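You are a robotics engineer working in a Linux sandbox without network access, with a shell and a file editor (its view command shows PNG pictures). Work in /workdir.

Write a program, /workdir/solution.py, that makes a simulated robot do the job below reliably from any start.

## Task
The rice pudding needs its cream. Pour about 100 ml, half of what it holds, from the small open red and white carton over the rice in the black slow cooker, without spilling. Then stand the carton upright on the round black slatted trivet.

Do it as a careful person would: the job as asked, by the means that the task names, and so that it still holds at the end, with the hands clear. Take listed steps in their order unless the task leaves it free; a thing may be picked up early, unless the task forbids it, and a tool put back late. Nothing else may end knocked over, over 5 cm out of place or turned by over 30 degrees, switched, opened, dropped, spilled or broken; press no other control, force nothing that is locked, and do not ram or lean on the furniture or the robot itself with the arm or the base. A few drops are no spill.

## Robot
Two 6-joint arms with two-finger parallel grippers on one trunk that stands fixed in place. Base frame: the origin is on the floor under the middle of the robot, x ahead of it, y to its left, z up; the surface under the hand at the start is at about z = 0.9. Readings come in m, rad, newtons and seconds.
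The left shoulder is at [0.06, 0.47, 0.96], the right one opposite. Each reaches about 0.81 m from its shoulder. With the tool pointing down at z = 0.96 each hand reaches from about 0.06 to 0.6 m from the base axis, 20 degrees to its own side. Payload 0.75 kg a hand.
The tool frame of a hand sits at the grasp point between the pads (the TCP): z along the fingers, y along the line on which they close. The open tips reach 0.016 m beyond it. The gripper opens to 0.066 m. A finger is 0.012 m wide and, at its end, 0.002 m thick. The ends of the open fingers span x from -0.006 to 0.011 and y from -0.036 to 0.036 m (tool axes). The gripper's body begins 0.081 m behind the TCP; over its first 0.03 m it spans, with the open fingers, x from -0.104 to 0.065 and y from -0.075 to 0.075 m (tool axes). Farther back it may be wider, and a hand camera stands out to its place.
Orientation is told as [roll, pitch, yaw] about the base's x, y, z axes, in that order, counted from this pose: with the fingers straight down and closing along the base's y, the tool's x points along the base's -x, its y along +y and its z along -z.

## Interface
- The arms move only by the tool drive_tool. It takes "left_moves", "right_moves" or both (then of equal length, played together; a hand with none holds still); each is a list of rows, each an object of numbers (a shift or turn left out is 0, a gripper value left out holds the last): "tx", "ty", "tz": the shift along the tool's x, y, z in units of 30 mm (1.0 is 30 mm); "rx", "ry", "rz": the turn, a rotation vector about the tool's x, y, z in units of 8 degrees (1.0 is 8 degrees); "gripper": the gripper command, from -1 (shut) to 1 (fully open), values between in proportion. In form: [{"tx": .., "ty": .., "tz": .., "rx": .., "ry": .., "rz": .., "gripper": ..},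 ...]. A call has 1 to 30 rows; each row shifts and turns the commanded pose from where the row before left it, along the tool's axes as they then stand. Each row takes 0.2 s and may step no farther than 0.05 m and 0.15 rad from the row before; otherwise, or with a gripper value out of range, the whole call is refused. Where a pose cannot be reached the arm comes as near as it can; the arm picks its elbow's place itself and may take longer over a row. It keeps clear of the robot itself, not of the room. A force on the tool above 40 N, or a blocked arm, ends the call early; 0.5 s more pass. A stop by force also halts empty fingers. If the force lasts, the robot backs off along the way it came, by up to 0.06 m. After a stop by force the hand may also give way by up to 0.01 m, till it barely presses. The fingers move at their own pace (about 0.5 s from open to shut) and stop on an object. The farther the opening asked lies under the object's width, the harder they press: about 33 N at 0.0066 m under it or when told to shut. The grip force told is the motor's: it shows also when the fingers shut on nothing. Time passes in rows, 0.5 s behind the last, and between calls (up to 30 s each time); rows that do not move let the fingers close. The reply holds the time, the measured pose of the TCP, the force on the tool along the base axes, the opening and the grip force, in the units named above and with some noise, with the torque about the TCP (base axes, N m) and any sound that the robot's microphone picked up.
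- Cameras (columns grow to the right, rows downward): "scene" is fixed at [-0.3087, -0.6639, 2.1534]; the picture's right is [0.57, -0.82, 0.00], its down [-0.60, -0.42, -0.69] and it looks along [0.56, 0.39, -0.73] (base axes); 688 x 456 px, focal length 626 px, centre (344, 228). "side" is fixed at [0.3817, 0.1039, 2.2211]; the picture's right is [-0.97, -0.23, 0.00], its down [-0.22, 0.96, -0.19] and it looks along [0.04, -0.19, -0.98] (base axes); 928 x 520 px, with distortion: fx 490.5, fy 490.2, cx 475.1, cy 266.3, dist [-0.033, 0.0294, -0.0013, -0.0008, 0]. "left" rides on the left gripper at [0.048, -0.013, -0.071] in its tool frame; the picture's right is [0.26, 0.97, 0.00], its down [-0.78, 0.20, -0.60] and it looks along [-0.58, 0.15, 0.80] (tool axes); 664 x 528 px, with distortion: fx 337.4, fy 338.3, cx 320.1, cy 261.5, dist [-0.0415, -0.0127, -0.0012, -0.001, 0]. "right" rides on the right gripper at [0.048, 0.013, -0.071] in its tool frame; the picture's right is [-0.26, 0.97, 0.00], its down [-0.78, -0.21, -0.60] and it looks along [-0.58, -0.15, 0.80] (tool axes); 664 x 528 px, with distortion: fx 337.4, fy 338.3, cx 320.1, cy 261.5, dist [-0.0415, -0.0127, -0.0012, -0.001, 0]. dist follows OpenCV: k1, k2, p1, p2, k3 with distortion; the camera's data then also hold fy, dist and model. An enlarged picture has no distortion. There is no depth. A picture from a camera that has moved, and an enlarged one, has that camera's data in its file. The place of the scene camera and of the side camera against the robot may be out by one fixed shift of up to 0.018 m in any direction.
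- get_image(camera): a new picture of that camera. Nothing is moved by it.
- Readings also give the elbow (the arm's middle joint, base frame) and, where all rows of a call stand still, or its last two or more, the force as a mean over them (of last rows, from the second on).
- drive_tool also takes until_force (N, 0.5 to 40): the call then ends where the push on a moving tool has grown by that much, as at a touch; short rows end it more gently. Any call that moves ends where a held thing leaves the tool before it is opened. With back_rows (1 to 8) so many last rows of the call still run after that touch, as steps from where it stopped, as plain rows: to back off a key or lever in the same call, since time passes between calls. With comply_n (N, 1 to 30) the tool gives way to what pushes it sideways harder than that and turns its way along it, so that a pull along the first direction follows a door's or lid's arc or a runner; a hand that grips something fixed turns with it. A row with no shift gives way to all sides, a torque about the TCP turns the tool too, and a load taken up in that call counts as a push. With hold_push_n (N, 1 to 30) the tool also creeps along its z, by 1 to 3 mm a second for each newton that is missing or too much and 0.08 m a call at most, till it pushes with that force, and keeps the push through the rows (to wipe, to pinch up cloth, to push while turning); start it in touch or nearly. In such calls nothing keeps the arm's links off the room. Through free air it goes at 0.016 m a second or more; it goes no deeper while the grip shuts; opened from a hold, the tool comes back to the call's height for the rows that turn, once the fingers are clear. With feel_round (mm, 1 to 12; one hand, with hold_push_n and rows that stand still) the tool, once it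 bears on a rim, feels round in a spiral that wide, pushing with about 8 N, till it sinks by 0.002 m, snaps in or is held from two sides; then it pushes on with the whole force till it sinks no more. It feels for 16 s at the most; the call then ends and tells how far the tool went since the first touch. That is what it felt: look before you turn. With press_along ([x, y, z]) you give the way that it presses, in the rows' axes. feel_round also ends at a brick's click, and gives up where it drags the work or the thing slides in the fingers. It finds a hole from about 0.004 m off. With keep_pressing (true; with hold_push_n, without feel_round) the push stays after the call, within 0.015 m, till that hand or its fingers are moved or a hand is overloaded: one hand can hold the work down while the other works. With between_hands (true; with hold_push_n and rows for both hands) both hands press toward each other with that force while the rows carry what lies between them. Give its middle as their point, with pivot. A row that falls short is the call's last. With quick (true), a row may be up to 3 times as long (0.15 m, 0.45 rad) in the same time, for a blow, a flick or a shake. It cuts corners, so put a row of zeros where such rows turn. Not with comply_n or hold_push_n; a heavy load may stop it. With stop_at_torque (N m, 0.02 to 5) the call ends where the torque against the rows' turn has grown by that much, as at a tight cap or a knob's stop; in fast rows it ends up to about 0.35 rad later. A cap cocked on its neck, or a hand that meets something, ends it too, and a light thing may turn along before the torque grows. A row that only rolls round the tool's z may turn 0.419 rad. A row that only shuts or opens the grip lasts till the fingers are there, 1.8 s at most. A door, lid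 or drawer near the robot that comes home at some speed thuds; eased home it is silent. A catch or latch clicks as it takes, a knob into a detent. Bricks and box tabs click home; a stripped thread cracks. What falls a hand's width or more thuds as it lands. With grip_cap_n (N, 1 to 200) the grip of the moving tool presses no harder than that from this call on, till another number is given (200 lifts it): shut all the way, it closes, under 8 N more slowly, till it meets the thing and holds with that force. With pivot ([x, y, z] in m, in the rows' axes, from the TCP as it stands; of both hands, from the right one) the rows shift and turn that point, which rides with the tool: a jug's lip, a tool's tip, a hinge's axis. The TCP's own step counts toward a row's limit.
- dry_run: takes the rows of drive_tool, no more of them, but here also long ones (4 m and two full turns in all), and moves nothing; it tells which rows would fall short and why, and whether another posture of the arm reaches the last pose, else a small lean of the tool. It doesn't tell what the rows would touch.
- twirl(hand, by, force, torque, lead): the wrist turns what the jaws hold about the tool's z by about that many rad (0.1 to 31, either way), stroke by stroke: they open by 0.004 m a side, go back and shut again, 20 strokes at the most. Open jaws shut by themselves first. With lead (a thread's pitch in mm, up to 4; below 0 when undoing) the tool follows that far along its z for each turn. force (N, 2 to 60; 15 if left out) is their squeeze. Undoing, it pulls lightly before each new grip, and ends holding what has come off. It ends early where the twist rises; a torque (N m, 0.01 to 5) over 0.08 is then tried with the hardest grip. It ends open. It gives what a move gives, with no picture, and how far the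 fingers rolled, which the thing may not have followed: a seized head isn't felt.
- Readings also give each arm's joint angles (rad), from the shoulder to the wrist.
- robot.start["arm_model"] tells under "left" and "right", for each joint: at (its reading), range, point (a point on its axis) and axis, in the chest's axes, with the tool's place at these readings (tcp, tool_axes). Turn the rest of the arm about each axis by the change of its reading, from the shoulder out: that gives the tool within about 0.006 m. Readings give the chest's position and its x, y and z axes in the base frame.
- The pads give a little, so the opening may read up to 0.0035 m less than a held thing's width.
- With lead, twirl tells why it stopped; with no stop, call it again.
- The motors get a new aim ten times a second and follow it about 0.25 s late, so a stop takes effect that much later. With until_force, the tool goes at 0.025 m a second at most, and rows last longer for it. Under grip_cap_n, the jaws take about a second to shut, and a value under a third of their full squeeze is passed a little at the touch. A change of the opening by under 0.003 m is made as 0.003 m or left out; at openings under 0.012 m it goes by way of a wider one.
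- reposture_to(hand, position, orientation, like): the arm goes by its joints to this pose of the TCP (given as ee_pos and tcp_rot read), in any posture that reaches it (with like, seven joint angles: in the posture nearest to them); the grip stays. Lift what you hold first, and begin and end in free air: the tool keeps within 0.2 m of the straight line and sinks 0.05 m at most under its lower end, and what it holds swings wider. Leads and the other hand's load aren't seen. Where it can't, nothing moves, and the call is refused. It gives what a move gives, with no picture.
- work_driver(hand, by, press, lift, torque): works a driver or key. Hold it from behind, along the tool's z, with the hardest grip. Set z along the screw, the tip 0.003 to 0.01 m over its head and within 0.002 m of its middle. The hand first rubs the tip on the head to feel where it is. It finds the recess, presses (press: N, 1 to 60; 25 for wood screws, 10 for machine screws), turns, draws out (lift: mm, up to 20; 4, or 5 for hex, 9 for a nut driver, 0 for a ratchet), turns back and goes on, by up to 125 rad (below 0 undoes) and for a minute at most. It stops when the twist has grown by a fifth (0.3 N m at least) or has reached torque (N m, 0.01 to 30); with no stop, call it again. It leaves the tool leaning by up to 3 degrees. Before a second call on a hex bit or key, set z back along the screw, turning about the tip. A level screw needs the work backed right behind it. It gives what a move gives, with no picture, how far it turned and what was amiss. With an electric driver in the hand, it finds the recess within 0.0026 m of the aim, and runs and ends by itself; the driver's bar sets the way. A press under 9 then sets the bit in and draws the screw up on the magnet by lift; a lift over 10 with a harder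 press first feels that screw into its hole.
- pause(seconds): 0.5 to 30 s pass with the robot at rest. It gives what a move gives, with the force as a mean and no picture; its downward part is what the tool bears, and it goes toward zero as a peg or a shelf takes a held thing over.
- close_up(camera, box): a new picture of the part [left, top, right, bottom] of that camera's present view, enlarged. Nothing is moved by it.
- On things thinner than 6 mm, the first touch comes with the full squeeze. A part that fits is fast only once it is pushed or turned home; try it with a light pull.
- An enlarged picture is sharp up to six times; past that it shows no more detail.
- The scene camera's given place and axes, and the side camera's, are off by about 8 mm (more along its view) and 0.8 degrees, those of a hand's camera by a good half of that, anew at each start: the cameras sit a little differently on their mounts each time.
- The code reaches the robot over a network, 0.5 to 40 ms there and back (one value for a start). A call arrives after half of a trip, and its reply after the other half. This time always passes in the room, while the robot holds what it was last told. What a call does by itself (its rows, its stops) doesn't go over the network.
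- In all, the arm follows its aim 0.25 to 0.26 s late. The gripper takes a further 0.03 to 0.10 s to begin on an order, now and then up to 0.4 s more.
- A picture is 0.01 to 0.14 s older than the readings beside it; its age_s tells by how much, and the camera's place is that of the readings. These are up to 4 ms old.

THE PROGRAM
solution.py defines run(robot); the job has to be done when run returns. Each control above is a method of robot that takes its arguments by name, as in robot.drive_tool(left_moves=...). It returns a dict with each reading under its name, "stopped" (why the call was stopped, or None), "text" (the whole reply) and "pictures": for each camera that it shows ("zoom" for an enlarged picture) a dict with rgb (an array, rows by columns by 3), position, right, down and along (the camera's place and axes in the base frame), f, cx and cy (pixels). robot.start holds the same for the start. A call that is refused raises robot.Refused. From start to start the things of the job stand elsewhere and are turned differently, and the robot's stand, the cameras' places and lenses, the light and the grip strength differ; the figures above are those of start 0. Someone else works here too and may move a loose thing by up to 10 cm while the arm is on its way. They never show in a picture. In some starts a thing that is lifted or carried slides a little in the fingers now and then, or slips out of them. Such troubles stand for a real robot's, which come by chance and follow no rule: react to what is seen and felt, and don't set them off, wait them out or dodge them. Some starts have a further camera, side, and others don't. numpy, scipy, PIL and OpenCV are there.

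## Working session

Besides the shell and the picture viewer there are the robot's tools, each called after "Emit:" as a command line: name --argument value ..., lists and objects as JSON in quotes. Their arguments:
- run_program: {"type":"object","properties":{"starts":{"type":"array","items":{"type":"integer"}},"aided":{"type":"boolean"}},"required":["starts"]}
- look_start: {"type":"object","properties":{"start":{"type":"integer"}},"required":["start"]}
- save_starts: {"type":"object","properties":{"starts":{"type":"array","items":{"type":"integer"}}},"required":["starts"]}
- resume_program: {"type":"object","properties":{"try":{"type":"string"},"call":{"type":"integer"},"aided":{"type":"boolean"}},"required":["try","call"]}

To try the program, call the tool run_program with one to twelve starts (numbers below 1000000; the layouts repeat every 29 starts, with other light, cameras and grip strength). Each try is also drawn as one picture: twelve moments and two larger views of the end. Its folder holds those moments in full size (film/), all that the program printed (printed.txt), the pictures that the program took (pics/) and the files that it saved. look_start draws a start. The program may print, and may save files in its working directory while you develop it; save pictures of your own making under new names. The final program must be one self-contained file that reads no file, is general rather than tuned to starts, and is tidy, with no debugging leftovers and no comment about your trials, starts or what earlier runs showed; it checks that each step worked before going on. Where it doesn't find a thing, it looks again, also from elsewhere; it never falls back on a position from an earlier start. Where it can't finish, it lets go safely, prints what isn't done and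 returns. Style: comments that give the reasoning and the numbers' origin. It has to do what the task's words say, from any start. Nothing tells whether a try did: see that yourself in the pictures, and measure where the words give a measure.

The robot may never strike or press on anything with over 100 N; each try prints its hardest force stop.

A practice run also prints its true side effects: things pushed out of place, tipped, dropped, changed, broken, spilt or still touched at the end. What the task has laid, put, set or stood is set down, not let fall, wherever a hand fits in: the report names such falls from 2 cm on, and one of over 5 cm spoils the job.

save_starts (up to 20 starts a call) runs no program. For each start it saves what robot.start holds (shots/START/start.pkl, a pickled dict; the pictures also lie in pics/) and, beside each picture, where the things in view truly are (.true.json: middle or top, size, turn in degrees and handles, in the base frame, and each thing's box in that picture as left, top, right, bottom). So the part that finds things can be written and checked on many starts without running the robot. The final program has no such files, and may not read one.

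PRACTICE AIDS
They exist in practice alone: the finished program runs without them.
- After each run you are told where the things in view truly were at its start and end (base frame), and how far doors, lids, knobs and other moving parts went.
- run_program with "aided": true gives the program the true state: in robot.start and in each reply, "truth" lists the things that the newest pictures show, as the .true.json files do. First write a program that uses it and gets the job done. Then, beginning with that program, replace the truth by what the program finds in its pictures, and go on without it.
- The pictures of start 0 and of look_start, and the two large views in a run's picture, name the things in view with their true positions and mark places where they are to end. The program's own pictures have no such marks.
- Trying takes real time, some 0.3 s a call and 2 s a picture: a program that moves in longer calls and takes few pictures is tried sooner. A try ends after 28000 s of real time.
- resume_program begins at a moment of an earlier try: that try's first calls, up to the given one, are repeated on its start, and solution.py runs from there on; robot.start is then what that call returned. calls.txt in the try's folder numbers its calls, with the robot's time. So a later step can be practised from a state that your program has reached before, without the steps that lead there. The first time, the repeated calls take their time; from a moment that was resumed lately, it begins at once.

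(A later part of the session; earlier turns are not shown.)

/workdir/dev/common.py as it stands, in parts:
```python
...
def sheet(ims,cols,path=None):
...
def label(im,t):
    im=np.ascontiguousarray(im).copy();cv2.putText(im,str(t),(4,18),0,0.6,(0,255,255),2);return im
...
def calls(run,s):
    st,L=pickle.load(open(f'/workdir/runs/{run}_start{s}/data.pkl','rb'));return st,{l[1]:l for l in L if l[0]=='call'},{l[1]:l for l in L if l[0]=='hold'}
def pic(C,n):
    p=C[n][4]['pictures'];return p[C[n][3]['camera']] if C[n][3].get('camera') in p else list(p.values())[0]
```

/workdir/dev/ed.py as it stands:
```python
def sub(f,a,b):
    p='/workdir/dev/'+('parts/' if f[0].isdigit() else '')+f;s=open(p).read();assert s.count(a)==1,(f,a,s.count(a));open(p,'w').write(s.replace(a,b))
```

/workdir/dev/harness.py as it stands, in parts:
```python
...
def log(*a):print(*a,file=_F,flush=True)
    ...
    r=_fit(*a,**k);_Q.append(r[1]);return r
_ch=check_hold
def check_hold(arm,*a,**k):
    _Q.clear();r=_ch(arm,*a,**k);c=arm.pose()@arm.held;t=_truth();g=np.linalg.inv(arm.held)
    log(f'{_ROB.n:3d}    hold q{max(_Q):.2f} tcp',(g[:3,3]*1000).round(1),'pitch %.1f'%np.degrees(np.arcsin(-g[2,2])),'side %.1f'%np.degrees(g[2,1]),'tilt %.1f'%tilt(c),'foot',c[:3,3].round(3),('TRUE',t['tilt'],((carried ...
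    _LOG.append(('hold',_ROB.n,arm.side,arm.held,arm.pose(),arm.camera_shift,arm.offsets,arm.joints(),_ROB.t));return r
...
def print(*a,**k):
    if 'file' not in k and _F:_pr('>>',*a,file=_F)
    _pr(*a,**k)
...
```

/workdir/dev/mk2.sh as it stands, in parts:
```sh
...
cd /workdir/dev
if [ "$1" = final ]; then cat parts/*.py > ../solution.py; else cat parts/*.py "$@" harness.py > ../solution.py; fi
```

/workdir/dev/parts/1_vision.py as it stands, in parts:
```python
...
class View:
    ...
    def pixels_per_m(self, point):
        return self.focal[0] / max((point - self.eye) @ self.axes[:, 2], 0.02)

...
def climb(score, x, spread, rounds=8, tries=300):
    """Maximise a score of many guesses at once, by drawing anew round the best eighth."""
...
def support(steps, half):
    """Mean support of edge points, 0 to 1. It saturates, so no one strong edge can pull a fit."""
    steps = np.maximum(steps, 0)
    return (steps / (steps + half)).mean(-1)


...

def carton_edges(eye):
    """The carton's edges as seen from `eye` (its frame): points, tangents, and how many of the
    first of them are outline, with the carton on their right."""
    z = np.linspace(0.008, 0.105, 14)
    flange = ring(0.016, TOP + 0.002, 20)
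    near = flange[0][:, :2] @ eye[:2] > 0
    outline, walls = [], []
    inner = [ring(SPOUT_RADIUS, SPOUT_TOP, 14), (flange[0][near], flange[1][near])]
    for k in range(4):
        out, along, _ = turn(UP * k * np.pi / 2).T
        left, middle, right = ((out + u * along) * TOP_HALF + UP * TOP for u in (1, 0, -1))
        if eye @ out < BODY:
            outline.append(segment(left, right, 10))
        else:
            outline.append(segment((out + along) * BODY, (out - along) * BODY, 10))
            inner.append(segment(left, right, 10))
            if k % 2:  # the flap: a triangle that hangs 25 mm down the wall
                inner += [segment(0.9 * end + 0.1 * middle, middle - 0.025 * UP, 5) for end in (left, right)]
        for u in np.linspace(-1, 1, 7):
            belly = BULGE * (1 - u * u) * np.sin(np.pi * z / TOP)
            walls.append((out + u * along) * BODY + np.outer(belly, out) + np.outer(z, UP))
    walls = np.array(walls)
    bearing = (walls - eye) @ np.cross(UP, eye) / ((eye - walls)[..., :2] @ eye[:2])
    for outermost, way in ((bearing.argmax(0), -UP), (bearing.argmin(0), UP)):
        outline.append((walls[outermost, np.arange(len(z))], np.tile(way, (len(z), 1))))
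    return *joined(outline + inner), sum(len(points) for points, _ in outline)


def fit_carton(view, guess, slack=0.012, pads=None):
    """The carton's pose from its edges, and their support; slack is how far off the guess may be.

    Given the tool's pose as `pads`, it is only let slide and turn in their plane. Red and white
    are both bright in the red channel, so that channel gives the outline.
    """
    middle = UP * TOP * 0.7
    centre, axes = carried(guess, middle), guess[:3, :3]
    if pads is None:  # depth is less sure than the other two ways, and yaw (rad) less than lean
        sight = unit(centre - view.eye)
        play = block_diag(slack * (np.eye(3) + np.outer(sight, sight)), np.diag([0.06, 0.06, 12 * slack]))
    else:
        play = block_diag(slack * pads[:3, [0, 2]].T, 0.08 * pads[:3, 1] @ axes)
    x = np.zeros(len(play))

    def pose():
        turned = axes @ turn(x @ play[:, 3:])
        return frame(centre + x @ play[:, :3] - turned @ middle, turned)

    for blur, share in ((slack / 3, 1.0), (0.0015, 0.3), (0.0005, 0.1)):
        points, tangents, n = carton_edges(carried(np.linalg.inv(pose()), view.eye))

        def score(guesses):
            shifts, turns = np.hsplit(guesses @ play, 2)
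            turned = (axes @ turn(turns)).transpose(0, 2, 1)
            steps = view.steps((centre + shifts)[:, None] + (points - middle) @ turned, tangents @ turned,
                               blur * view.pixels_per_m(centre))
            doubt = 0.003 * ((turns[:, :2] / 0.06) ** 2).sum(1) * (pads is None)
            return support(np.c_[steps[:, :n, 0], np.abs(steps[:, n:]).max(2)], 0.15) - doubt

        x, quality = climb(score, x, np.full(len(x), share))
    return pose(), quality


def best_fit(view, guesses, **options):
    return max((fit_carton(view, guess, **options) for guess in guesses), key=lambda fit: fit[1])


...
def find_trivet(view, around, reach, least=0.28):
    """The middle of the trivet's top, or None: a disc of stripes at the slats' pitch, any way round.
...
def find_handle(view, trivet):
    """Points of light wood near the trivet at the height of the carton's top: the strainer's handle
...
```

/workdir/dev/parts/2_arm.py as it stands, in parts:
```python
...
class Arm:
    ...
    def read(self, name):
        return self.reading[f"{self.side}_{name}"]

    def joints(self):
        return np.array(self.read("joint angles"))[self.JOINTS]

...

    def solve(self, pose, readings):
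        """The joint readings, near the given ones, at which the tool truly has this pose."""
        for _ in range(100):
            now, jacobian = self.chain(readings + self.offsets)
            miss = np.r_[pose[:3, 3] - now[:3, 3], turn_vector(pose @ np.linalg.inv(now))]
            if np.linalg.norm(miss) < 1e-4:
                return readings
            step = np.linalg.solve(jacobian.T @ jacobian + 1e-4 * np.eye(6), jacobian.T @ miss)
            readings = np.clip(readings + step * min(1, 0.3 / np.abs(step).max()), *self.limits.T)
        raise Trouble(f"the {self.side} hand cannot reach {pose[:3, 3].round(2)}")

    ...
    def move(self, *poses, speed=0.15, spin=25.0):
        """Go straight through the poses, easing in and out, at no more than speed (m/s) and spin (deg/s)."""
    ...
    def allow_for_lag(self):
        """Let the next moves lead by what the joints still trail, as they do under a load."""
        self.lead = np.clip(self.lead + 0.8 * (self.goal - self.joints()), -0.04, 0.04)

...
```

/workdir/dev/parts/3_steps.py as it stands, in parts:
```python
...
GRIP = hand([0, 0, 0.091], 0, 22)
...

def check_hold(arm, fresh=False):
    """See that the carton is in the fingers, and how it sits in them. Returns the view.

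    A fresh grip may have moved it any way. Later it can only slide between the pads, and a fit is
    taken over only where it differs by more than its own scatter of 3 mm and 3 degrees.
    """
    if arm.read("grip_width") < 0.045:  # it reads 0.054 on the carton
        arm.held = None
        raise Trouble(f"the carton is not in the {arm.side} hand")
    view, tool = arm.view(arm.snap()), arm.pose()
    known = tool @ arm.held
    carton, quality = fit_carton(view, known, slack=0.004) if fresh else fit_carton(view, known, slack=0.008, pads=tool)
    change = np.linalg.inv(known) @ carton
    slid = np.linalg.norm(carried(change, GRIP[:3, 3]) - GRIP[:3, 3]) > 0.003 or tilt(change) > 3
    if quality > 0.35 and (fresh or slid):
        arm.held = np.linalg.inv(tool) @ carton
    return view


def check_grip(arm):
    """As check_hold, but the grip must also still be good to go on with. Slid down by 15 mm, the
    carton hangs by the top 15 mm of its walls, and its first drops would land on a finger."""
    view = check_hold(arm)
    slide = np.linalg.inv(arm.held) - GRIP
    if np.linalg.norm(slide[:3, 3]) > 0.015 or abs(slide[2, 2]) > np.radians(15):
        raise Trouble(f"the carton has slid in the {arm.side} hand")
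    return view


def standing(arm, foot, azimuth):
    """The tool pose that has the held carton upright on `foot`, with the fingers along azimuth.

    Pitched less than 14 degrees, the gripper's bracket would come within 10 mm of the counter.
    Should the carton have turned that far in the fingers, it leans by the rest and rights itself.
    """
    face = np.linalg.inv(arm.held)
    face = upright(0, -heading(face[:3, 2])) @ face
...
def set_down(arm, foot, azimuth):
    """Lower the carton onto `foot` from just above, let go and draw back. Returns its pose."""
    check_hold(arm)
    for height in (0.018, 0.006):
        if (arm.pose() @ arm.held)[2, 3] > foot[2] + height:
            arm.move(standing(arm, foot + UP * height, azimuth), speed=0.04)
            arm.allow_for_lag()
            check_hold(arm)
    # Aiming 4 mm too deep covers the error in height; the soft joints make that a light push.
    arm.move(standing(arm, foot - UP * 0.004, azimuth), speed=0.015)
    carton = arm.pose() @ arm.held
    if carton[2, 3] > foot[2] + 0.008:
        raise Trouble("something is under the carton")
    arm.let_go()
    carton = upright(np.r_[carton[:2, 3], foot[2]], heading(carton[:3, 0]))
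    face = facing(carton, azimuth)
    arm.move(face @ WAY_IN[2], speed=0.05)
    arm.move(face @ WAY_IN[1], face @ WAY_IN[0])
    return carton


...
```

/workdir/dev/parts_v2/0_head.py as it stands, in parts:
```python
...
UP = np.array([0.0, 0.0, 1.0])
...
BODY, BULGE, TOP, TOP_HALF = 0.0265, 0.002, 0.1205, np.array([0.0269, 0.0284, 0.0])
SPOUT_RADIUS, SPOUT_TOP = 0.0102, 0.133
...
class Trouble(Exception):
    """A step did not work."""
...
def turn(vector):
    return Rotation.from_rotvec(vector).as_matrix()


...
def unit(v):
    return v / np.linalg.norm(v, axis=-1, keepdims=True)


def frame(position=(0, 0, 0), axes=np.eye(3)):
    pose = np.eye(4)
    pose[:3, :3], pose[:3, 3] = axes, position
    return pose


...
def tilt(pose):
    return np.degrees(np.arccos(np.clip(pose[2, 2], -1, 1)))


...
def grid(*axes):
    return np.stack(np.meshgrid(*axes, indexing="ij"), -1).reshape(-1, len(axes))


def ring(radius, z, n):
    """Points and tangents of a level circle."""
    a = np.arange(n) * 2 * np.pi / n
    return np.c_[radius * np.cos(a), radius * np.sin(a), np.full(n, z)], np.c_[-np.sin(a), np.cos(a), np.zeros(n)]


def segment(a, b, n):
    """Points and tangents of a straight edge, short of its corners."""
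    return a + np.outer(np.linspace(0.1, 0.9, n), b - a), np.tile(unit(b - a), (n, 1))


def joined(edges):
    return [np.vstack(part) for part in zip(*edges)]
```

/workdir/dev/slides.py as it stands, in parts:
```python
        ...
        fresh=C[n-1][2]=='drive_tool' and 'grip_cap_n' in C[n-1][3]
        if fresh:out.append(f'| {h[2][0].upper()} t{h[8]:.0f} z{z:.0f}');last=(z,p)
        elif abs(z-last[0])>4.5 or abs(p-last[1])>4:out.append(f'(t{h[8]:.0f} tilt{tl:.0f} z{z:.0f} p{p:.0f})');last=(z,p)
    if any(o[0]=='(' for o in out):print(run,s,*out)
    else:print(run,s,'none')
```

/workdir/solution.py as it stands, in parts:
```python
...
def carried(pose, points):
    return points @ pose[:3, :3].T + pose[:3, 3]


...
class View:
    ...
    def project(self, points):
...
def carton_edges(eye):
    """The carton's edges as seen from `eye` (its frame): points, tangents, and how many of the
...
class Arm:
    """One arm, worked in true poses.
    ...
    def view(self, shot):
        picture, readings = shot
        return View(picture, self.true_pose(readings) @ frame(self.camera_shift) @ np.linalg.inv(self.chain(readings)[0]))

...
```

```bash
cd /workdir/dev; cat > lg.sh <<'E'
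# lg.sh RUN START FROM TO
awk -v a=$3 -v b=$4 '$1+0>=a&&$1~/^[0-9]+$/{f=1} $1+0>b&&$1~/^[0-9]+$/{f=0} f' /workdir/runs/$1_start$2/log.txt | sed 's/array//g; s/np.float64//g; s/ q \[[^]]*\]//' | cut -c1-175
E
sh lg.sh 013 308 86 158
```

```text
 87    hold q0.40 tcp [  0.3   5.3 103.3] pitch 27.9 side 0.7 tilt 14.6 foot [ 0.497 -0.459  1.127] ('TRUE', 16, ([-7.,  0., -2.]))
 88 t 121.3 r n24 goal [0.362 0.005 1.043] err [0. 1. 1.] [-0.5 -0.8  0.2] F 4 w 0.0516 16.0
       find_trivet 0.50 [0.354 0.181 0.918]
 90    hold q0.33 tcp [  0.3   5.3 103.3] pitch 27.9 side 0.7 tilt 0.9 foot [ 0.362 -0.     0.941] ('TRUE', 10, ([-4., -4., 21.]))
 91 t 123.0 r n 4 goal [0.362 0.005 1.021] err [2. 2. 6.] [-0.2 -1.   0. ] F 7 w 0.0516 15.6
 92    hold q0.31 tcp [  0.3   5.3 103.3] pitch 27.9 side 0.7 tilt 1.0 foot [0.364 0.001 0.924] ('TRUE', 10, ([-5., -3., 21.]))
 93 t 124.3 r n 3 goal [0.362 0.005 1.009] err [ 1.  2. 17.] [ 1.9 -1.3 -0.1] F 15 w 0.0516 15.6
 94    hold q0.31 tcp [  0.3   5.3 103.3] pitch 27.9 side 0.7 tilt 2.3 foot [0.363 0.005 0.923] ('TRUE', 10, ([-4., -2., 21.]))
 95 t 126.1 r n 5 goal [0.362 0.005 0.999] err [ 1.  1. 26.] [ 2.7 -0.9 -0.7] F 22 w 0.0516 16.0
>> While standing the carton on the trivet: something is under the carton.
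 96    hold q0.30 tcp [  0.3   5.3 103.3] pitch 27.9 side 0.7 tilt 2.9 foot [0.363 0.006 0.922] ('TRUE', 10, ([-4., -1., 19.]))
 97 t 129.4 r n13 goal [ 0.385 -0.047  1.043] err [ -3.  -2. -16.] [-1.5  1.2  0.2] F 8 w 0.0519 16.9
 98    hold q0.22 tcp [  0.3   5.3 103.3] pitch 27.9 side 0.7 tilt 1.9 foot [ 0.38  -0.057  0.924] ('TRUE', 15, ([-8., -6., 14.]))
 99 t 131.0 r n 4 goal [ 0.385 -0.047  1.021] err [-2. -0. -1.] [ 0.2  1.  -0.2] F 14 w 0.0519 17.0
100    hold q0.31 tcp [  0.3   5.3 103.3] pitch 27.9 side 0.7 tilt 1.0 foot [ 0.38  -0.052  0.916] ('TRUE', 15, ([-9., -5., 13.]))
101 t 132.3 r n 3 goal [ 0.385 -0.047  1.009] err [-1.  2. 10.] [ 0.9  0.5 -0.3] F 18 w 0.0519 16.3
102    hold q0.32 tcp [  0.3   5.3 103.3] pitch 27.9 side 0.7 tilt 1.1 foot [ 0.382 -0.048  0.915] ('TRUE', 13, ([-7., -3., 12.]))
103 t 134.0 r n 5 goal [ 0.385 -0.047  0.999] err [ 0.  3. 17.] [ 1.8 -0.9 -0.3] F 26 w 0.0519 16.4
>> While clearing the hands: something is under the carton.
104    hold q0.34 tcp [  0.3   5.3 103.3] pitch 27.9 side 0.7 tilt 2.0 foot [ 0.386 -0.046  0.913] ('TRUE', 13, ([-6., -3.,  9.]))
105    hold q0.34 tcp [  0.3   5.3 103.3] pitch 27.9 side 0.7 tilt 2.0 foot [ 0.386 -0.046  0.913] ('TRUE', 13, ([-6., -3.,  9.]))
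106 t 135.6 r n 3 goal [ 0.385 -0.047  1.009] err [-0.  1.  7.] [ 0.9 -0.8  0.2] F 11 w 0.0519 16.4
107    hold q0.35 tcp [  0.3   5.3 103.3] pitch 27.9 side 0.7 tilt 1.2 foot [ 0.385 -0.049  0.912] ('TRUE', 14, ([-7., -3.,  9.]))
108 t 137.4 r n 5 goal [ 0.385 -0.047  0.999] err [ 1.  1. 15.] [ 1.4 -0.7 -0.5] F 27 w 0.0519 16.3
>> While clearing the hands: something is under the carton.
109    hold q0.37 tcp [  0.1  14.9 109.4] pitch 38.4 side 0.7 tilt 11.9 foot [ 0.386 -0.038  0.904] ('TRUE', 14, ([-5., -4., -1.]))
110    hold q0.37 tcp [  0.1  14.9 109.4] pitch 38.4 side 0.7 tilt 11.9 foot [ 0.386 -0.038  0.904] ('TRUE', 14, ([-5., -4., -1.]))
111 t 139.3 r n 5 goal [ 0.384 -0.037  1.005] err [1. 2. 5.] [ 0.8  0.1 -0.6] F 19 w 0.0522 16.9
113 t 143.1 r n 9 goal [ 0.385 -0.106  1.009] err [ 1.  3. -5.] [-0.8  0.6  0. ] F 17 w 0.0661 0.1
114 t 145.2 r n 8 goal [ 0.384 -0.208  1.159] err [-1.  2. -4.] [-0.   0.2  0.2] F 8 w 0.0661 0.1
       find_trivet 0.51 [0.354 0.181 0.918]
117 t 147.4 r n 4 goal [ 0.4   -0.149  1.23 ] err [ 0. -2. -1.] [-0.4 -0.3 -0. ] F 20 w 0.0661 0.2
       find_trivet 0.49 [0.364 0.171 0.918]
120 t 156.9 l n41 goal [0.247 0.102 1.23 ] err [-0. -0.  2.] [-0.1 -0.4  0.1] F 4 w 0.0661 0.0
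121    sight q0.60 (([ 0.408 , -0.0334,  0.9002]), (-9.8), (0.1)) off [-0.   0.4  0.5  0.1  0.   0.1] cam [0.1 4.5 6.2]
122 t 161.4 l n 7 goal [ 0.251 -0.007  1.16 ] err [ 0. -1. -4.] [ 0.9 -0.2 -0. ] F 25 w 0.0661 0.0
123    sight q0.64 (([ 0.3881, -0.0509,  0.8999]), (167.0), (0.2)) off [-0.   0.2  0.4  3.7 -1.2 -4. ] cam [0.  4.7 6.4]
124 t 165.7 l n 3 goal [ 0.231 -0.015  1.159] err [-0. -2. -6.] [ 0.9  0.1 -0. ] F 8 w 0.0661 0.1
125    sight q0.63 (([ 0.3866, -0.0514,  0.9003]), (166.6), (0.1)) off [-0.   0.1  0.4  3.8 -1.1 -4.2] cam [0.1 4.7 6.4]
126 t 171.6 l n 8 goal [ 0.289 -0.028  1.06 ] err [-2. -1. -1.] [ 0.6  0.2 -0.2] F 6 w 0.0661 0.1
127    sight q0.57 (([ 0.3882, -0.0488,  0.8982]), (167.1), (0.2)) off [-0.   0.1  0.2  3.8 -0.8 -4.1] cam [0.1 4.7 6.4]
128 t 174.4 l n 5 goal [ 0.331 -0.036  1.008] err [ 2.  1. -4.] [ 0.1 -0.1  0.4] F 6 w 0.0661 0.0
129    sight q0.55 (([ 0.3898, -0.0476,  0.8981]), (167.6), (0.1)) off [-0.  -0.1  0.3  3.8 -0.6 -4.1] cam [0.1 4.7 6.4]
130 t 178.7 l n11 goal [ 0.39  -0.048  0.989] err [-1. -1.  1.] [-0.3 -0.3 -0.4] F 20 w 0.0661 0.1
132    hold q0.56 tcp [-0.   0.1 93. ] pitch 21.8 side 0.6 tilt 0.5 foot [ 0.39  -0.049  0.898] ('TRUE', 1, ([-8., -9., -2.]))
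133 t 182.9 l n 8 goal [ 0.39  -0.048  1.033] err [ -0.  -1. -14.] [ 1.3  0.4 -0.5] F 9 w 0.0539 15.1
134    hold q0.53 tcp [-0.   0.1 93. ] pitch 21.8 side 0.6 tilt 1.3 foot [ 0.389 -0.047  0.926] ('TRUE', 1, ([-9., -9., -3.]))
   !! 135 stopped in row 3 (left hand): the held thing left the tool; the commanded pose is now the measured one []
135 t 184.9 l n 3 goal [ 0.39  -0.048  1.033] err [2. 1. 3.] [ 0.  -0.2  0.2] F 2 w 0.0296 0.2
>> While standing the carton on the trivet: the left arm stopped: stopped in row 3 (left hand): the held thing left the tool; the commanded pose is now the measured one.
>> While clearing the hands: the carton is not in the left hand.
137 t 189.5 l n13 goal [ 0.341 -0.037  1.16 ] err [-1.  1.  0.] [ 0.1  0.1 -0. ] F 13 w 0.0658 0.0
       find_trivet 0.23 None
       find_trivet 0.49 [0.357 0.192 0.918]
141 t 192.5 r n 4 goal [ 0.46 -0.13  1.23] err [-1. -1.  1.] [-0.1 -0.4  0.1] F 30 w 0.0661 0.0
       find_trivet 0.48 [0.366 0.171 0.918]
143 t 194.6 l n 7 goal [0.26  0.099 1.23 ] err [-4.  3.  5.] [-0.6 -0.1 -0.2] F 16 w 0.0658 0.1
144    sight q0.60 (([ 0.3946, -0.0475,  0.8999]), (-13.5), (0.8)) off [-0.  -0.2  0.4  3.8 -0.7 -4.1] cam [0.1 4.7 6.4]
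145 t 197.7 l n 6 goal [ 0.242 -0.011  1.162] err [-3.  4.  7.] [-0.7 -0.  -0.3] F 24 w 0.0658 0.1
146    sight q0.63 (([ 0.3956, -0.0482,  0.901 ]), (-13.1), (0.1)) off [-0.  -0.1  0.4  3.9 -0.7 -4.1] cam [0.1 4.7 6.4]
147 t 201.1 l n 8 goal [ 0.298 -0.026  1.061] err [-2.  0.  7.] [-0.8  0.1 -0. ] F 6 w 0.0658 0.0
148    sight q0.57 (([ 0.3975, -0.0484,  0.8995]), (166.6), (0.3)) off [-0.  -0.2  0.5  3.8 -0.7 -4.1] cam [0.1 4.7 6.4]
149 t 203.9 l n 5 goal [ 0.341 -0.035  1.009] err [0. 2. 1.] [0.2 0.1 0. ] F 9 w 0.0658 0.1
150    sight q0.54 (([ 0.3988, -0.0475,  0.8981]), (166.9), (0.1)) off [-0.  -0.3  0.5  3.8 -0.7 -4.1] cam [0.1 4.7 6.4]
151 t 208.1 l n11 goal [ 0.399 -0.048  0.989] err [ 0. -1. -0.] [-0.3 -0.1 -0. ] F 20 w 0.0658 0.0
153    hold q0.55 tcp [-0.7 -0.1 90.7] pitch 21.9 side 0.5 tilt 0.5 foot [ 0.399 -0.049  0.899] ('TRUE', 0, ([-9., -8., -2.]))
154 t 212.1 l n 7 goal [ 0.4   -0.048  1.031] err [ -0.  -2. -16.] [ 1.1  0.8 -0.2] F 9 w 0.0542 16.4
155    hold q0.52 tcp [-0.7 -0.1 90.7] pitch 21.9 side 0.5 tilt 1.4 foot [ 0.397 -0.048  0.924] ('TRUE', 1, ([-8., -9., -2.]))
156 t 213.4 l n 3 goal [ 0.4   -0.048  1.031] err [ 0.  1. -2.] [0.4 0.1 0.2] F 9 w 0.0542 16.8
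157    hold q0.49 tcp [-0.7 -0.1 90.7] pitch 21.9 side 0.5 tilt 0.4 foot [ 0.399 -0.046  0.938] ('TRUE', 0, ([-8., -9., -2.]))
158    hold q0.49 tcp [-0.7 -0.1 90.7] pitch 21.9 side 0.5 tilt 0.4 foot [ 0.399 -0.046  0.938] ('TRUE', 0, ([-8., -9., -3.]))
       find_trivet 0.45 [0.365 0.171 0.918]
```

```bash
cd /workdir/dev; cat > hf.py <<'E'
from common import *
import sys,time;sys.path.insert(0,'/workdir')
from solution import *
import solution as S
S.Arm.note_fingers=lambda *a:0
class R:pass
def getview(run,s,n,cache={}):
    if (run,s) not in cache:cache.clear();cache[run,s]=calls(run,s)
    st,C,H=cache[run,s];R.start=st;h=H[n];a=Arm(R,h[2]);a.offsets=h[6];a.camera_shift=h[5]
    return a.view((pic(C,n),h[7])),h,C[n]
def draw(v,c,col=(0,255,0),im=None):
    im=v.rgb.astype(np.uint8).copy() if im is None else im
    P,T,n=carton_edges(carried(np.linalg.inv(c),v.eye))
    for u in v.project(carried(c,P)).astype(int):cv2.circle(im,tuple(np.clip(u,-999,9999).tolist()),2,col,-1)
    return im
if __name__=='__main__':
    ims=[];run=sys.argv[1]
    for a in sys.argv[2:]:
        s,n=map(int,a.split(':'));v,h,c=getview(run,s,n);ims.append(label(draw(v,h[4]@h[3])[:430,60:620],a))
    sheet(ims,3,'a.png')
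E
grep -h hold ../runs/013_start309/log.txt | awk '$1>84&&$1<100' | sed 's/array//'; grep -h hold ../runs/013_start307/log.txt | awk '$1>84&&$1<100'| sed 's/array//';  grep -h hold ../runs/013_start110/log.txt | awk '$1>108&&$1<125'| sed 's/array//'; python3 hf.py 013 308:17 308:87 308:90 308:98 308:109 309:94
```

```text
 87    hold q0.49 tcp [  0.7  -0.  102.6] pitch 24.5 side -0.7 tilt 14.9 foot [ 0.481 -0.514  1.121] ('TRUE', 14, ([-1., -9., -2.]))
 90    hold q0.52 tcp [  0.8   1.4 109.1] pitch 27.4 side -0.7 tilt 3.2 foot [ 0.365 -0.037  0.935] ('TRUE', 3, ([  7., -11.,  -2.]))
 92    hold q0.41 tcp [  0.7  -1.6 106.2] pitch 38.8 side -0.7 tilt 11.4 foot [ 0.374 -0.021  0.923] ('TRUE', 0, ([11., -1.,  2.]))
 94    hold q0.38 tcp [  0.9  -1.8 115.5] pitch 38.9 side -0.7 tilt 0.1 foot [ 0.361 -0.041  0.895] ('TRUE', 11, ([12., -0., -8.]))
 89    hold q0.56 tcp [ 0.  -0.3 96.9] pitch 24.2 side 0.2 tilt 14.1 foot [ 0.489 -0.453  1.13 ] ('TRUE', 14, ([-2., 16., -4.]))
 92    hold q0.45 tcp [  0.   -1.6 102.3] pitch 27.0 side 0.2 tilt 3.0 foot [ 0.366 -0.014  0.937] ('TRUE', 3, ([-12.,   7.,  -2.]))
 94    hold q0.36 tcp [ -0.    2.9 104.3] pitch 39.0 side 0.2 tilt 12.0 foot [0.373 0.006 0.919] ('TRUE', 0, ([-8., 18., -2.]))
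 96    hold q0.37 tcp [ -0.    2.9 104.3] pitch 39.0 side 0.2 tilt 0.1 foot [ 0.36  -0.014  0.906] ('TRUE', 12, ([-8., 19., -5.]))
111    hold q0.47 tcp [ 0.3 -0.9 99.5] pitch 23.4 side 0.4 tilt 95.0 foot [ 0.769 -0.508  1.186] ('TRUE', 94, ([-10.,  19.,  -2.]))
116    hold q0.49 tcp [  0.2   1.7 102. ] pitch 25.2 side 0.4 tilt 12.6 foot [ 0.475 -0.457  1.12 ] ('TRUE', 12, ([-13.,  16.,  -4.]))
119    hold q0.43 tcp [  0.1   3.9 118.7] pitch 37.9 side 0.4 tilt 12.5 foot [ 0.368 -0.025  0.928] ('TRUE', 6, ([-20.,  15.,  -3.]))
121    hold q0.50 tcp [  0.1   4.3 116.1] pitch 30.8 side 0.4 tilt 6.6 foot [ 0.356 -0.061  0.925] ('TRUE', 6, ([-20.,   7.,  -1.]))
123    hold q0.52 tcp [  0.1   4.3 116.1] pitch 30.8 side 0.4 tilt 0.2 foot [ 0.357 -0.046  0.907] ('TRUE', 0, ([-22.,   7.,  -2.]))
```

View /workdir/dev/a.png

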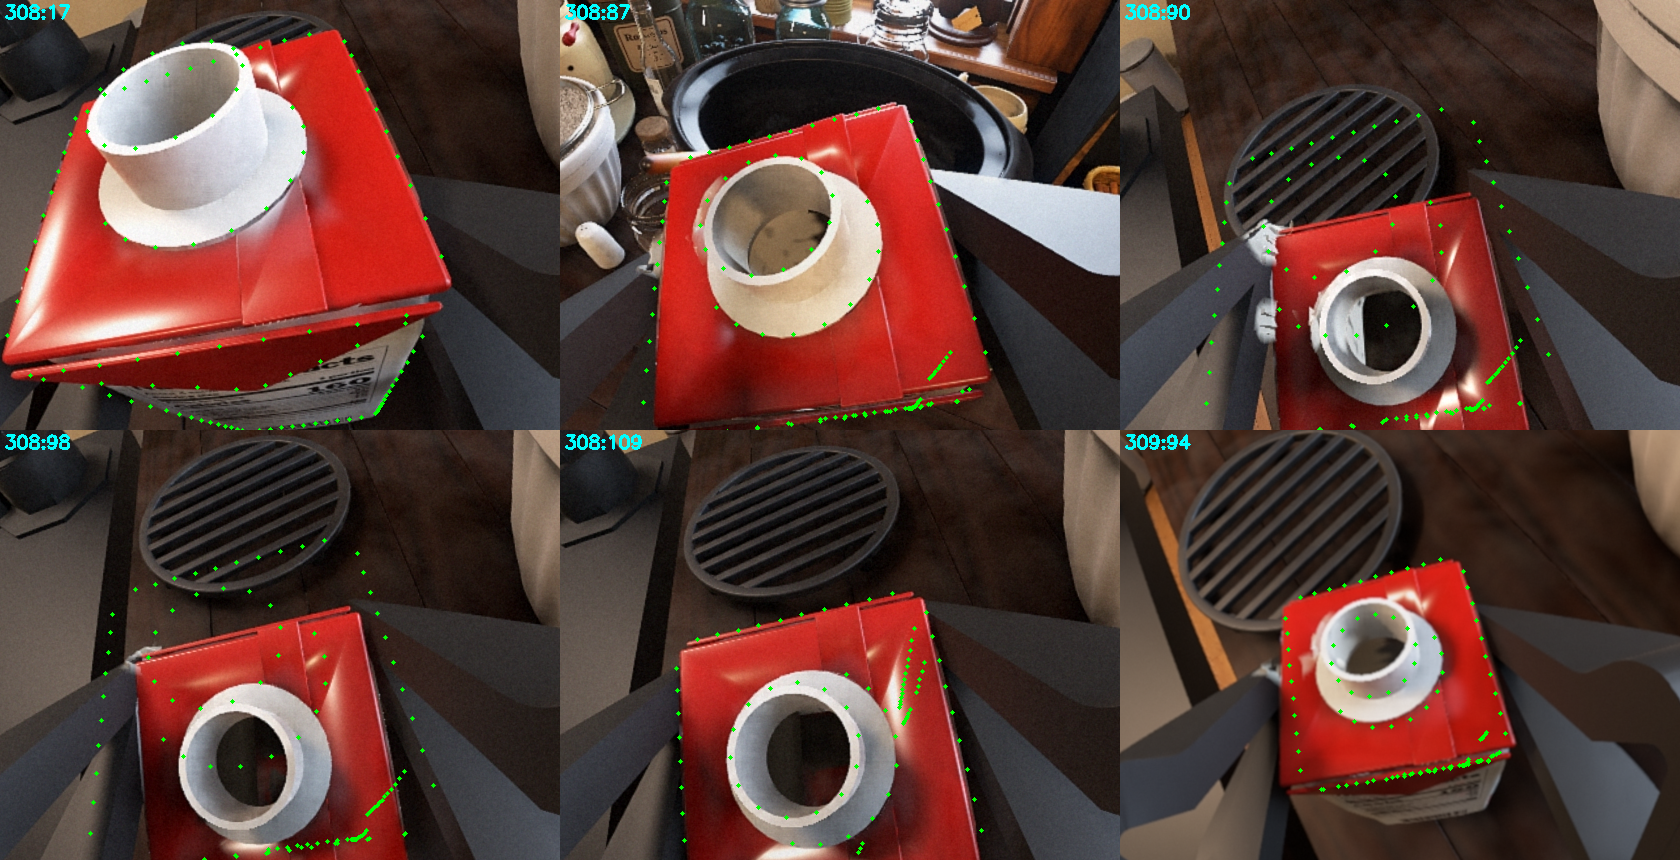

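```bash
cd /workdir/dev; cat > ft.py <<'E'
from hf import *
def fit_in_pads(view, tool, held, W=1):
    corners = TOP_HALF * [[1, 1, 0], [1, -1, 0], [-1, -1, 0], [-1, 1, 0]] + UP * TOP
    eye = carried(np.linalg.inv(tool @ held), view.eye)
    flange = ring(0.016, TOP + 0.002, 32)
    near = flange[0][:, :2] @ unit(eye[:2]) > -0.002
    red = joined([segment(a, b, 12) for a, b in zip(corners, np.roll(corners, -1, 0))] + [(flange[0][near], flange[1][near])])
    points, tangents = joined([red, ring(SPOUT_RADIUS, SPOUT_TOP, 24)])
    n = len(red[0])
    middle = carried(held, UP * TOP)
    points, tangents = carried(held, points) - middle, tangents @ held[:3, :3].T
    scale = view.pixels_per_m(carried(tool, middle))

    def score(slides, blur):
        turned = (tool[:3, :3] @ turn(slides * [0, 1, 0])).transpose(0, 2, 1)
        steps = view.steps(carried(tool, middle + slides * [1, 0, 1])[:, None] + points @ turned, tangents @ turned, blur * scale)
        return support(np.c_[steps[:, :n, 0] - steps[:, :n, 1], np.abs(steps[:, n:]).max(2)], 0.1)
    slides = grid(np.arange(-0.045, 0.02, 0.003), np.arange(-0.3, 0.31, 0.1), np.arange(-0.02, 0.03, 0.003))
    slide = slides[score(slides, 0.002).argmax()]
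    slide,_ = climb(lambda s: score(s, 0.001), slide, [0.002, 0.08, 0.002], rounds=5)
    slide, quality = climb(lambda s: score(s, 0.0005), slide, [0.001, 0.04, 0.001], rounds=5)
    return frame(middle + slide * [1, 0, 1], turn(slide * [0, 1, 0])) @ frame(-middle) @ held, quality, score(np.zeros((1,3)),.0005)[0]
def desc(held,tool,t):
    g=np.linalg.inv(held);c=tool@held
    return np.r_[g[2,3]*1000,np.degrees(np.arcsin(-g[2,2])),tilt(c)-t['tilt'],(carried(c,UP*.0665)-t['centre'])*1000]
if __name__=='__main__':
  ims=[]
  for a in sys.argv[1:]:
    run,s=a.split(':');s=int(s);st,C,H=calls(run,s);print(a);T={}
    for n,c in C.items():
        T.update({t['name']:t for t in c[4].get('truth') or []})
        if n not in H:continue
        h=H[n];t=T['heavy cream carton']
        if C[n-1][2]=='drive_tool' and 'grip_cap_n' in C[n-1][3]:held0=h[3];print(' fresh')
        if t['tilt']>60 and n%12>1:continue
        v,h,_=getview(run,s,n);t0=time.time();f,q,q0=fit_in_pads(v,h[4],held0)
        print(' ',n,t['tilt'],'old',desc(h[3],h[4],t).round(),'new',desc(f,h[4],t).round(),'%.2f %.2f %.1fs'%(q,q0,time.time()-t0))
E
python3 ft.py 013:308 013:309
```

```text
013:308
 fresh
  17 0 old [89. 22.  1. -6. -2. -1.] new [89. 22.  1. -6. -3. -0.] 0.59 0.57 0.3s
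  19 1 old [89. 22.  1. -5. -2. -0.] new [89. 23.  0. -5. -2. -0.] 0.55 0.50 0.2s
  21 1 old [89. 22. -1. -6. -2. -1.] new [88. 23.  0. -6. -2. -1.] 0.53 0.48 0.2s
  23 15 old [96. 27. -1. -5.  0. -2.] new [96. 28. -1. -5.  0. -2.] 0.69 0.17 0.2s
  25 52 old [96. 27. -0. -5.  2. -2.] new [97. 29.  0. -4.  2. -2.] 0.61 0.13 0.2s
  36 76 old [96. 27. -0. -5.  2. -1.] new [98. 29. -0. -4.  0. -2.] 0.63 0.14 0.2s
  48 82 old [96. 27. -0. -5.  2. -3.] new [97. 30. -1. -3.  1. -3.] 0.45 0.15 0.2s
  60 88 old [96. 27. -1. -5.  2. -3.] new [97. 29. -1. -3.  2. -3.] 0.49 0.15 0.2s
  72 93 old [96. 27. -0. -5.  2. -2.] new [97. 29. -0. -4.  1. -3.] 0.55 0.14 0.2s
  87 16 old [103.  28.  -1.  -7.   0.  -2.] new [104.  31.  -0.  -4.   1.  -3.] 0.69 0.16 0.2s
  90 10 old [103.  28.  -9.  -4.  -4.  21.] new [122.  40.   2.  -3.  -2.  -0.] 0.66 0.12 0.2s
  92 10 old [103.  28.  -9.  -5.  -3.  21.] new [123.  39.   1.  -4.  -3.  -0.] 0.64 0.12 0.2s
  94 10 old [103.  28.  -8.  -4.  -2.  21.] new [123.  37.   1.  -4.  -2.  -0.] 0.66 0.14 0.2s
  96 10 old [103.  28.  -7.  -4.  -1.  19.] new [121.  36.   1.  -4.  -2.  -1.] 0.65 0.12 0.2s
  98 15 old [103.  28. -13.  -8.  -6.  14.] new [115.  35.  -9.  -8.  -9.   0.] 0.46 0.13 0.2s
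  100 15 old [103.  28. -14.  -9.  -5.  13.] new [114.  42.  -0.  -9.  -2.  -1.] 0.52 0.11 0.2s
  102 13 old [103.  28. -12.  -7.  -3.  12.] new [114.  35.  -5.  -7.  -6.  -1.] 0.51 0.12 0.2s
  104 13 old [103.  28. -11.  -6.  -3.   9.] new [111.  35.  -4.  -6.  -6.  -0.] 0.56 0.12 0.2s
  105 13 old [103.  28. -11.  -6.  -3.   9.] new [111.  35.  -4.  -6.  -6.  -0.] 0.56 0.12 0.2s
  107 14 old [103.  28. -13.  -7.  -3.   9.] new [111.  42.   1.  -6.  -2.  -1.] 0.58 0.13 0.2s
  109 14 old [109.  38.  -2.  -5.  -4.  -1.] new [109.  41.   1.  -5.  -2.  -1.] 0.59 0.13 0.2s
  110 14 old [109.  38.  -2.  -5.  -4.  -1.] new [109.  41.   1.  -5.  -2.  -1.] 0.60 0.11 0.2s
 fresh
  132 1 old [93. 22. -1. -8. -9. -2.] new [93. 22. -0. -9. -9. -2.] 0.59 0.59 0.2s
  134 1 old [93. 22.  0. -9. -9. -3.] new [ 93.  20.   2. -10.  -9.  -2.] 0.58 0.50 0.2s
 fresh
  153 0 old [91. 22.  0. -9. -8. -2.] new [91. 22.  0. -9. -8. -2.] 0.59 0.58 0.2s
  155 1 old [91. 22.  0. -8. -9. -2.] new [90. 22.  0. -8. -9. -2.] 0.58 0.54 0.2s
  157 0 old [91. 22.  0. -8. -9. -2.] new [90. 22.  0. -9. -9. -1.] 0.58 0.51 0.2s
  158 0 old [91. 22.  0. -8. -9. -3.] new [90. 22.  0. -9. -9. -2.] 0.58 0.50 0.2s
  161 3 old [94. 24.  0. -5. -8. -1.] new [94. 23. -1. -6. -8. -1.] 0.61 0.17 0.2s
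  164 1 old [94. 24. -1. -5. -7. -0.] new [94. 23.  0. -7. -7. -1.] 0.62 0.16 0.2s
  166 1 old [94. 24. -1. -5. -7. -1.] new [93. 24. -0. -6. -7. -1.] 0.62 0.19 0.2s
  168 2 old [94. 24. -1. -5. -8. -1.] new [94. 23. -1. -7. -8. -1.] 0.59 0.18 0.2s
  170 1 old [94. 24. -0. -5. -7. -0.] new [94. 23. -0. -7. -7. -1.] 0.60 0.16 0.2s
013:309
 fresh
  17 0 old [ 89.  22.   1.   5. -10.  -1.] new [ 88.  22.   1.   5. -11.  -1.] 0.57 0.55 0.2s
  19 1 old [ 89.  22.   0.   4. -11.  -1.] new [ 89.  21.   1.   4. -10.  -2.] 0.57 0.55 0.2s
  21 1 old [ 89.  22.  -1.   5. -11.  -1.] new [ 89.  21.  -0.   5. -10.  -2.] 0.52 0.54 0.2s
  23 14 old [89. 22.  0. -0. -8. -1.] new [93. 23.  1.  1. -8. -5.] 0.58 0.21 0.2s
  25 52 old [ 99.  26.   1.  -0. -11.  -6.] new [101.  26.   1.   3. -11.  -7.] 0.53 0.17 0.2s
  36 74 old [103.  24.   2.   1. -14.  -6.] new [103.  27.   2.   5. -13.  -6.] 0.49 0.17 0.2s
  48 81 old [103.  24.   1.   1. -14.  -6.] new [103.  26.   1.   5. -14.  -6.] 0.46 0.16 0.2s
  60 87 old [103.  24.   1.   1. -15.  -6.] new [102.  26.   1.   3. -13.  -6.] 0.47 0.18 0.2s
  72 92 old [103.  24.   2.   1. -16.  -7.] new [103.  28.   1.   7. -15.  -8.] 0.41 0.18 0.2s
  87 14 old [103.  24.   1.  -1.  -9.  -2.] new [107.  26.   1.   1. -10.  -6.] 0.62 0.12 0.2s
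  90 3 old [109.  27.   0.   7. -11.  -2.] new [109.  28.   1.   7. -11.  -2.] 0.69 0.10 0.2s
  92 0 old [106.  39.  11.  11.  -1.   2.] new [109.  28.   1.   7. -11.  -2.] 0.68 0.16 0.2s
  94 11 old [115.  39. -11.  12.  -0.  -8.] new [108.  26.   2.   7. -12.   1.] 0.67 0.14 0.2s
 fresh
  112 0 old [92. 21.  1. 12. 12. -1.] new [91. 21.  1. 12. 12. -1.] 0.55 0.55 0.2s
  114 1 old [92. 21.  0. 13. 12. -0.] new [92. 20.  1. 10. 13. -1.] 0.56 0.37 0.2s
  116 1 old [92. 21. -1. 13. 12. -1.] new [92. 19.  1. 10. 13. -1.] 0.56 0.41 0.2s
  117 1 old [92. 21. -1. 13. 12. -1.] new [92. 19.  1. 10. 13. -1.] 0.56 0.43 0.2s
  120 2 old [92. 21. -1.  9. 13. -2.] new [91. 21. -1.  7. 13. -2.] 0.54 0.49 0.2s
  122 2 old [92. 21. -1.  8. 14. -3.] new [92. 18.  1.  4. 14. -3.] 0.51 0.49 0.2s
  124 2 old [92. 21. -1.  9. 13. -2.] new [92. 18.  1.  5. 13. -2.] 0.53 0.41 0.2s
  126 1 old [92. 21. -1.  9. 13. -2.] new [92. 19.  2.  5. 13. -3.] 0.53 0.39 0.2s
```

```bash
cd /workdir/dev; python3 - <<'E'
from ed import sub
sub('1_vision.py','''def fit_carton(view, guess, slack=0.012, pads=None):
    """The carton's pose from its edges, and their support; slack is how far off the guess may be.

    Given the tool's pose as `pads`, it is only let slide and turn in their plane. Red and white
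    are both bright in the red channel, so that channel gives the outline.
    """
    middle = UP * TOP * 0.7
    centre, axes = carried(guess, middle), guess[:3, :3]
    if pads is None:  # depth is less sure than the other two ways, and yaw (rad) less than lean
        sight = unit(centre - view.eye)
        play = block_diag(slack * (np.eye(3) + np.outer(sight, sight)), np.diag([0.06, 0.06, 12 * slack]))
    else:
        play = block_diag(slack * pads[:3, [0, 2]].T, 0.08 * pads[:3, 1] @ axes)
    x = np.zeros(len(play))
''','''def fit_carton(view, guess, slack=0.012):
    """The carton's pose from its edges, and their support; slack is how far off the guess may be.
    Red and white are both bright in the red channel, so that channel gives the outline."""
    middle = UP * TOP * 0.7
    centre, axes = carried(guess, middle), guess[:3, :3]
    sight = unit(centre - view.eye)
    # Depth is less sure than the other two ways, and yaw (rad) less than lean.
    play = block_diag(slack * (np.eye(3) + np.outer(sight, sight)), np.diag([0.06, 0.06, 12 * slack]))
    x = np.zeros(6)
''')
sub('1_vision.py',''' ** 2).sum(1) * (pads is None)
''',''' ** 2).sum(1)
''')
sub('1_vision.py','''np.full(len(x), share))
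    return pose(), quality


def best_fit(view, guesses, **options):
    return max((fit_carton(view, guess, **options) for guess in guesses), key=lambda fit: fit[1])
''','''np.full(6, share))
    return pose(), quality


def best_fit(view, guesses):
    return max((fit_carton(view, guess) for guess in guesses), key=lambda fit: fit[1])


def follow_slide(view, tool, held):
    """The carton's pose in the tool frame, after any slide since it was `held`.

    Between the pads it can only shift along the tool's x and z and turn about its y. A slide hides
    its walls from the camera, so only the red top and the white spout are fitted.
    """
    eye = carried(np.linalg.inv(tool @ held), view.eye)
    corners = TOP_HALF * [[1, 1, 0], [1, -1, 0], [-1, -1, 0], [-1, 1, 0]] + UP * TOP
    round_red = joined([segment(a, b, 12) for a, b in zip(corners, np.roll(corners, -1, 0))] + [flange_edge(eye, 32)])
    points, tangents = joined([round_red, ring(SPOUT_RADIUS, SPOUT_TOP, 24)])
    middle, n = carried(held, UP * TOP), len(round_red[0])
    points, tangents = carried(held, points) - middle, tangents @ held[:3, :3].T

    def score(slides, blur):
        turned = (tool[:3, :3] @ turn(slides * [0, 1, 0])).transpose(0, 2, 1)
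        steps = view.steps(carried(tool, middle + slides * [1, 0, 1])[:, None] + points @ turned, tangents @ turned,
                           blur * view.pixels_per_m(carried(tool, middle)))
        return support(np.c_[steps[:, :n, 0] - steps[:, :n, 1], np.abs(steps[:, n:]).max(2)], 0.1)

    # As far as it can slide and still be held, and half as far back, as when it is pushed on the counter.
    slides = grid(np.arange(-0.045, 0.02, 0.003), np.arange(-0.3, 0.31, 0.1), np.arange(-0.02, 0.03, 0.003))
    slide = slides[score(slides, 0.002).argmax()]
    for blur in (0.001, 0.0005):
        slide, quality = climb(lambda s: score(s, blur), slide, np.array([2, 80, 2]) * blur, rounds=5)
    # A true fit has 0.4 to 0.7, and a slide of 3 mm leaves the old pose under half of that.
    if quality < 0.35 or score(np.zeros((1, 3)), blur)[0] > 0.6 * quality:
        return held
    return frame(middle + slide * [1, 0, 1], turn(slide * [0, 1, 0])) @ frame(-middle) @ held
''')
sub('1_vision.py','''def carton_edges(eye):''','''def flange_edge(eye, n):
    """The half of the spout's flange that faces `eye` (the carton's frame); the spout hides the rest."""
    points, tangents = ring(0.016, TOP + 0.002, n)
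    near = points[:, :2] @ eye[:2] > 0
    return points[near], tangents[near]


def carton_edges(eye):''')
sub('1_vision.py','''    flange = ring(0.016, TOP + 0.002, 20)
    near = flange[0][:, :2] @ eye[:2] > 0
''','')
sub('1_vision.py','(flange[0][near], flange[1][near])]','flange_edge(eye, 20)]')
sub('3_steps.py','''def check_hold(arm, fresh=False):
    """See that the carton is in the fingers, and how it sits in them. Returns the view.

    A fresh grip may have moved it any way. Later it can only slide between the pads, and a fit is
    taken over only where it differs by more than its own scatter of 3 mm and 3 degrees.
    """
''','''def check_hold(arm, fresh=False):
    """See that the carton is in the fingers, and how it sits in them: a fresh grip may have moved it
    any way, and later it may slide. Returns the view."""
''')
sub('3_steps.py','''    known = tool @ arm.held
    carton, quality = fit_carton(view, known, slack=0.004) if fresh else fit_carton(view, known, slack=0.008, pads=tool)
    change = np.linalg.inv(known) @ carton
    slid = np.linalg.norm(carried(change, GRIP[:3, 3]) - GRIP[:3, 3]) > 0.003 or tilt(change) > 3
    if quality > 0.35 and (fresh or slid):
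        arm.held = np.linalg.inv(tool) @ carton
    return view
''','''    if fresh:
        carton, quality = fit_carton(view, tool @ arm.held, slack=0.004)
        if quality > 0.35:
            arm.held = np.linalg.inv(tool) @ carton
    arm.held = follow_slide(view, tool, arm.held)
    return view
''')
sub('3_steps.py','''    check_hold(arm)
    for height in (0.018, 0.006):
        if (arm.pose() @ arm.held)[2, 3] > foot[2] + height:
            arm.move(standing(arm, foot + UP * height, azimuth), speed=0.04)
            arm.allow_for_lag()
            check_hold(arm)
    # Aiming 4 mm too deep covers the error in height; the soft joints make that a light push.
    arm.move(standing(arm, foot - UP * 0.004, azimuth), speed=0.015)
    carton = arm.pose() @ arm.held
    if carton[2, 3] > foot[2] + 0.008:
        raise Trouble("something is under the carton")
''','''    check_hold(arm)
    for height in (0.018, 0.006):
        if arm.carton()[2, 3] > foot[2] + height:
            arm.move(standing(arm, foot + UP * height, azimuth), speed=0.04)
            check_hold(arm)
            if arm.carton()[2, 3] > foot[2] + 0.003:  # not where a slide has brought it down already
                arm.allow_for_lag()
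    # Aiming 4 mm too deep covers the error in height; the soft joints make that a light push.
    arm.move(standing(arm, foot - UP * 0.004, azimuth), speed=0.015)
    check_hold(arm)
    carton = arm.carton()
    if carton[2, 3] > foot[2] + 0.008:
        raise Trouble("something is under the carton")
''')
sub('2_arm.py','''    def solve(self''','''    def carton(self):
        return self.pose() @ self.held

    def solve(self''')
import glob
for f in glob.glob('parts/[345]*.py'):
    s=open(f).read();s=s.replace('(arm.pose() @ arm.held)[','arm.carton()[').replace('arm.pose() @ arm.held','arm.carton()');open(f,'w').write(s)
sub('harness.py',"log(f'{_ROB.n:3d}    hold q{max(_Q):.2f} tcp'","log(f'{_ROB.n:3d}    hold q{_CL[-1]:.2f} tcp'")
sub('harness.py',"_ch=check_hold\n","_cl=climb;_CL=[0]\ndef climb(*a,**k):\n    r=_cl(*a,**k);_CL[:]=[r[1]];return r\n_ch=check_hold\n")
E
sh mk2.sh final; cat > lk.py <<'E'
from hf import *
run=sys.argv[1];ims=[]
for s in map(int,sys.argv[2:]):
    st,C,H=calls(run,s);R.start=st;a=Arm(R,'right');T={}
    for n,c in C.items():
        T.update({t['name']:t for t in c[4].get('truth') or []})
        if n in H and H[n][2]=='right':a.offsets=H[n][6];a.camera_shift=H[n][5]
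        if c[2]=='drive_tool':a.reading=c[4]
        if c[2]=='get_image' and c[3]['camera']=='right' and C[n-1][2]=='drive_tool' and 'right_moves' in C[n-1][3] and n+1 in C and 'left_moves' in C[n+1][3]:
            v=a.view((pic(C,n),a.joints()));tv=find_trivet(v,np.array(T['trivet']['centre']),.15);hp=find_handle(v,tv)
            e=np.array(T['stoneware crock']['centre'])*[0,1,0]+[.409,.535,1.05]
            im=pic(C,n)['rgb'].copy()
            for u in v.project(hp).astype(int):im[min(max(u[1],0),527),min(max(u[0],0),663)]=(0,255,0)
            cv2.circle(im,tuple(v.project(e).astype(int).tolist()),6,(255,0,255),2)
            print(s,n,len(hp),((hp[hp[:,0].argmin()]-e)*1000).round() if len(hp) else None,'trivet err',((tv-T['trivet']['centre'])*1000).round()[:2])
            ims.append(label(im[:300,130:],f'{s} {n}'))
sheet([cv2.resize(i,None,fx=.75,fy=.75) for i in ims],4,'a.png')
E
python3 lk.py 013 110 $(seq 300 310)
```

```text
110 129 942 [-34.  -5.   1.] trivet err [-27.   0.]
110 150 0 None trivet err [-27.   5.]
300 98 848 [-8. -9.  1.] trivet err [-4. -2.]
301 96 748 [ -4. -14.   1.] trivet err [ 1. -9.]
302 98 875 [-17. -12.   1.] trivet err [-13.  -7.]
303 100 1068 [ -1. -20.   1.] trivet err [  2. -12.]
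304 98 738 [  4. -15.   1.] trivet err [ 10. -11.]
305 98 714 [-14. -14.   1.] trivet err [-9. -8.]
306 98 759 [-13.  -9.   1.] trivet err [-8. -4.]
307 102 1068 [-27.  -6.   1.] trivet err [-20.  -1.]
308 118 847 [ -9. -10.   1.] trivet err [-4. -5.]
308 142 79 [107. 180.   1.] trivet err [-2. -5.]
309 100 1039 [  7. -21.   1.] trivet err [ 11. -14.]
310 100 1030 [ -9. -11.   1.] trivet err [-3. -5.]
```

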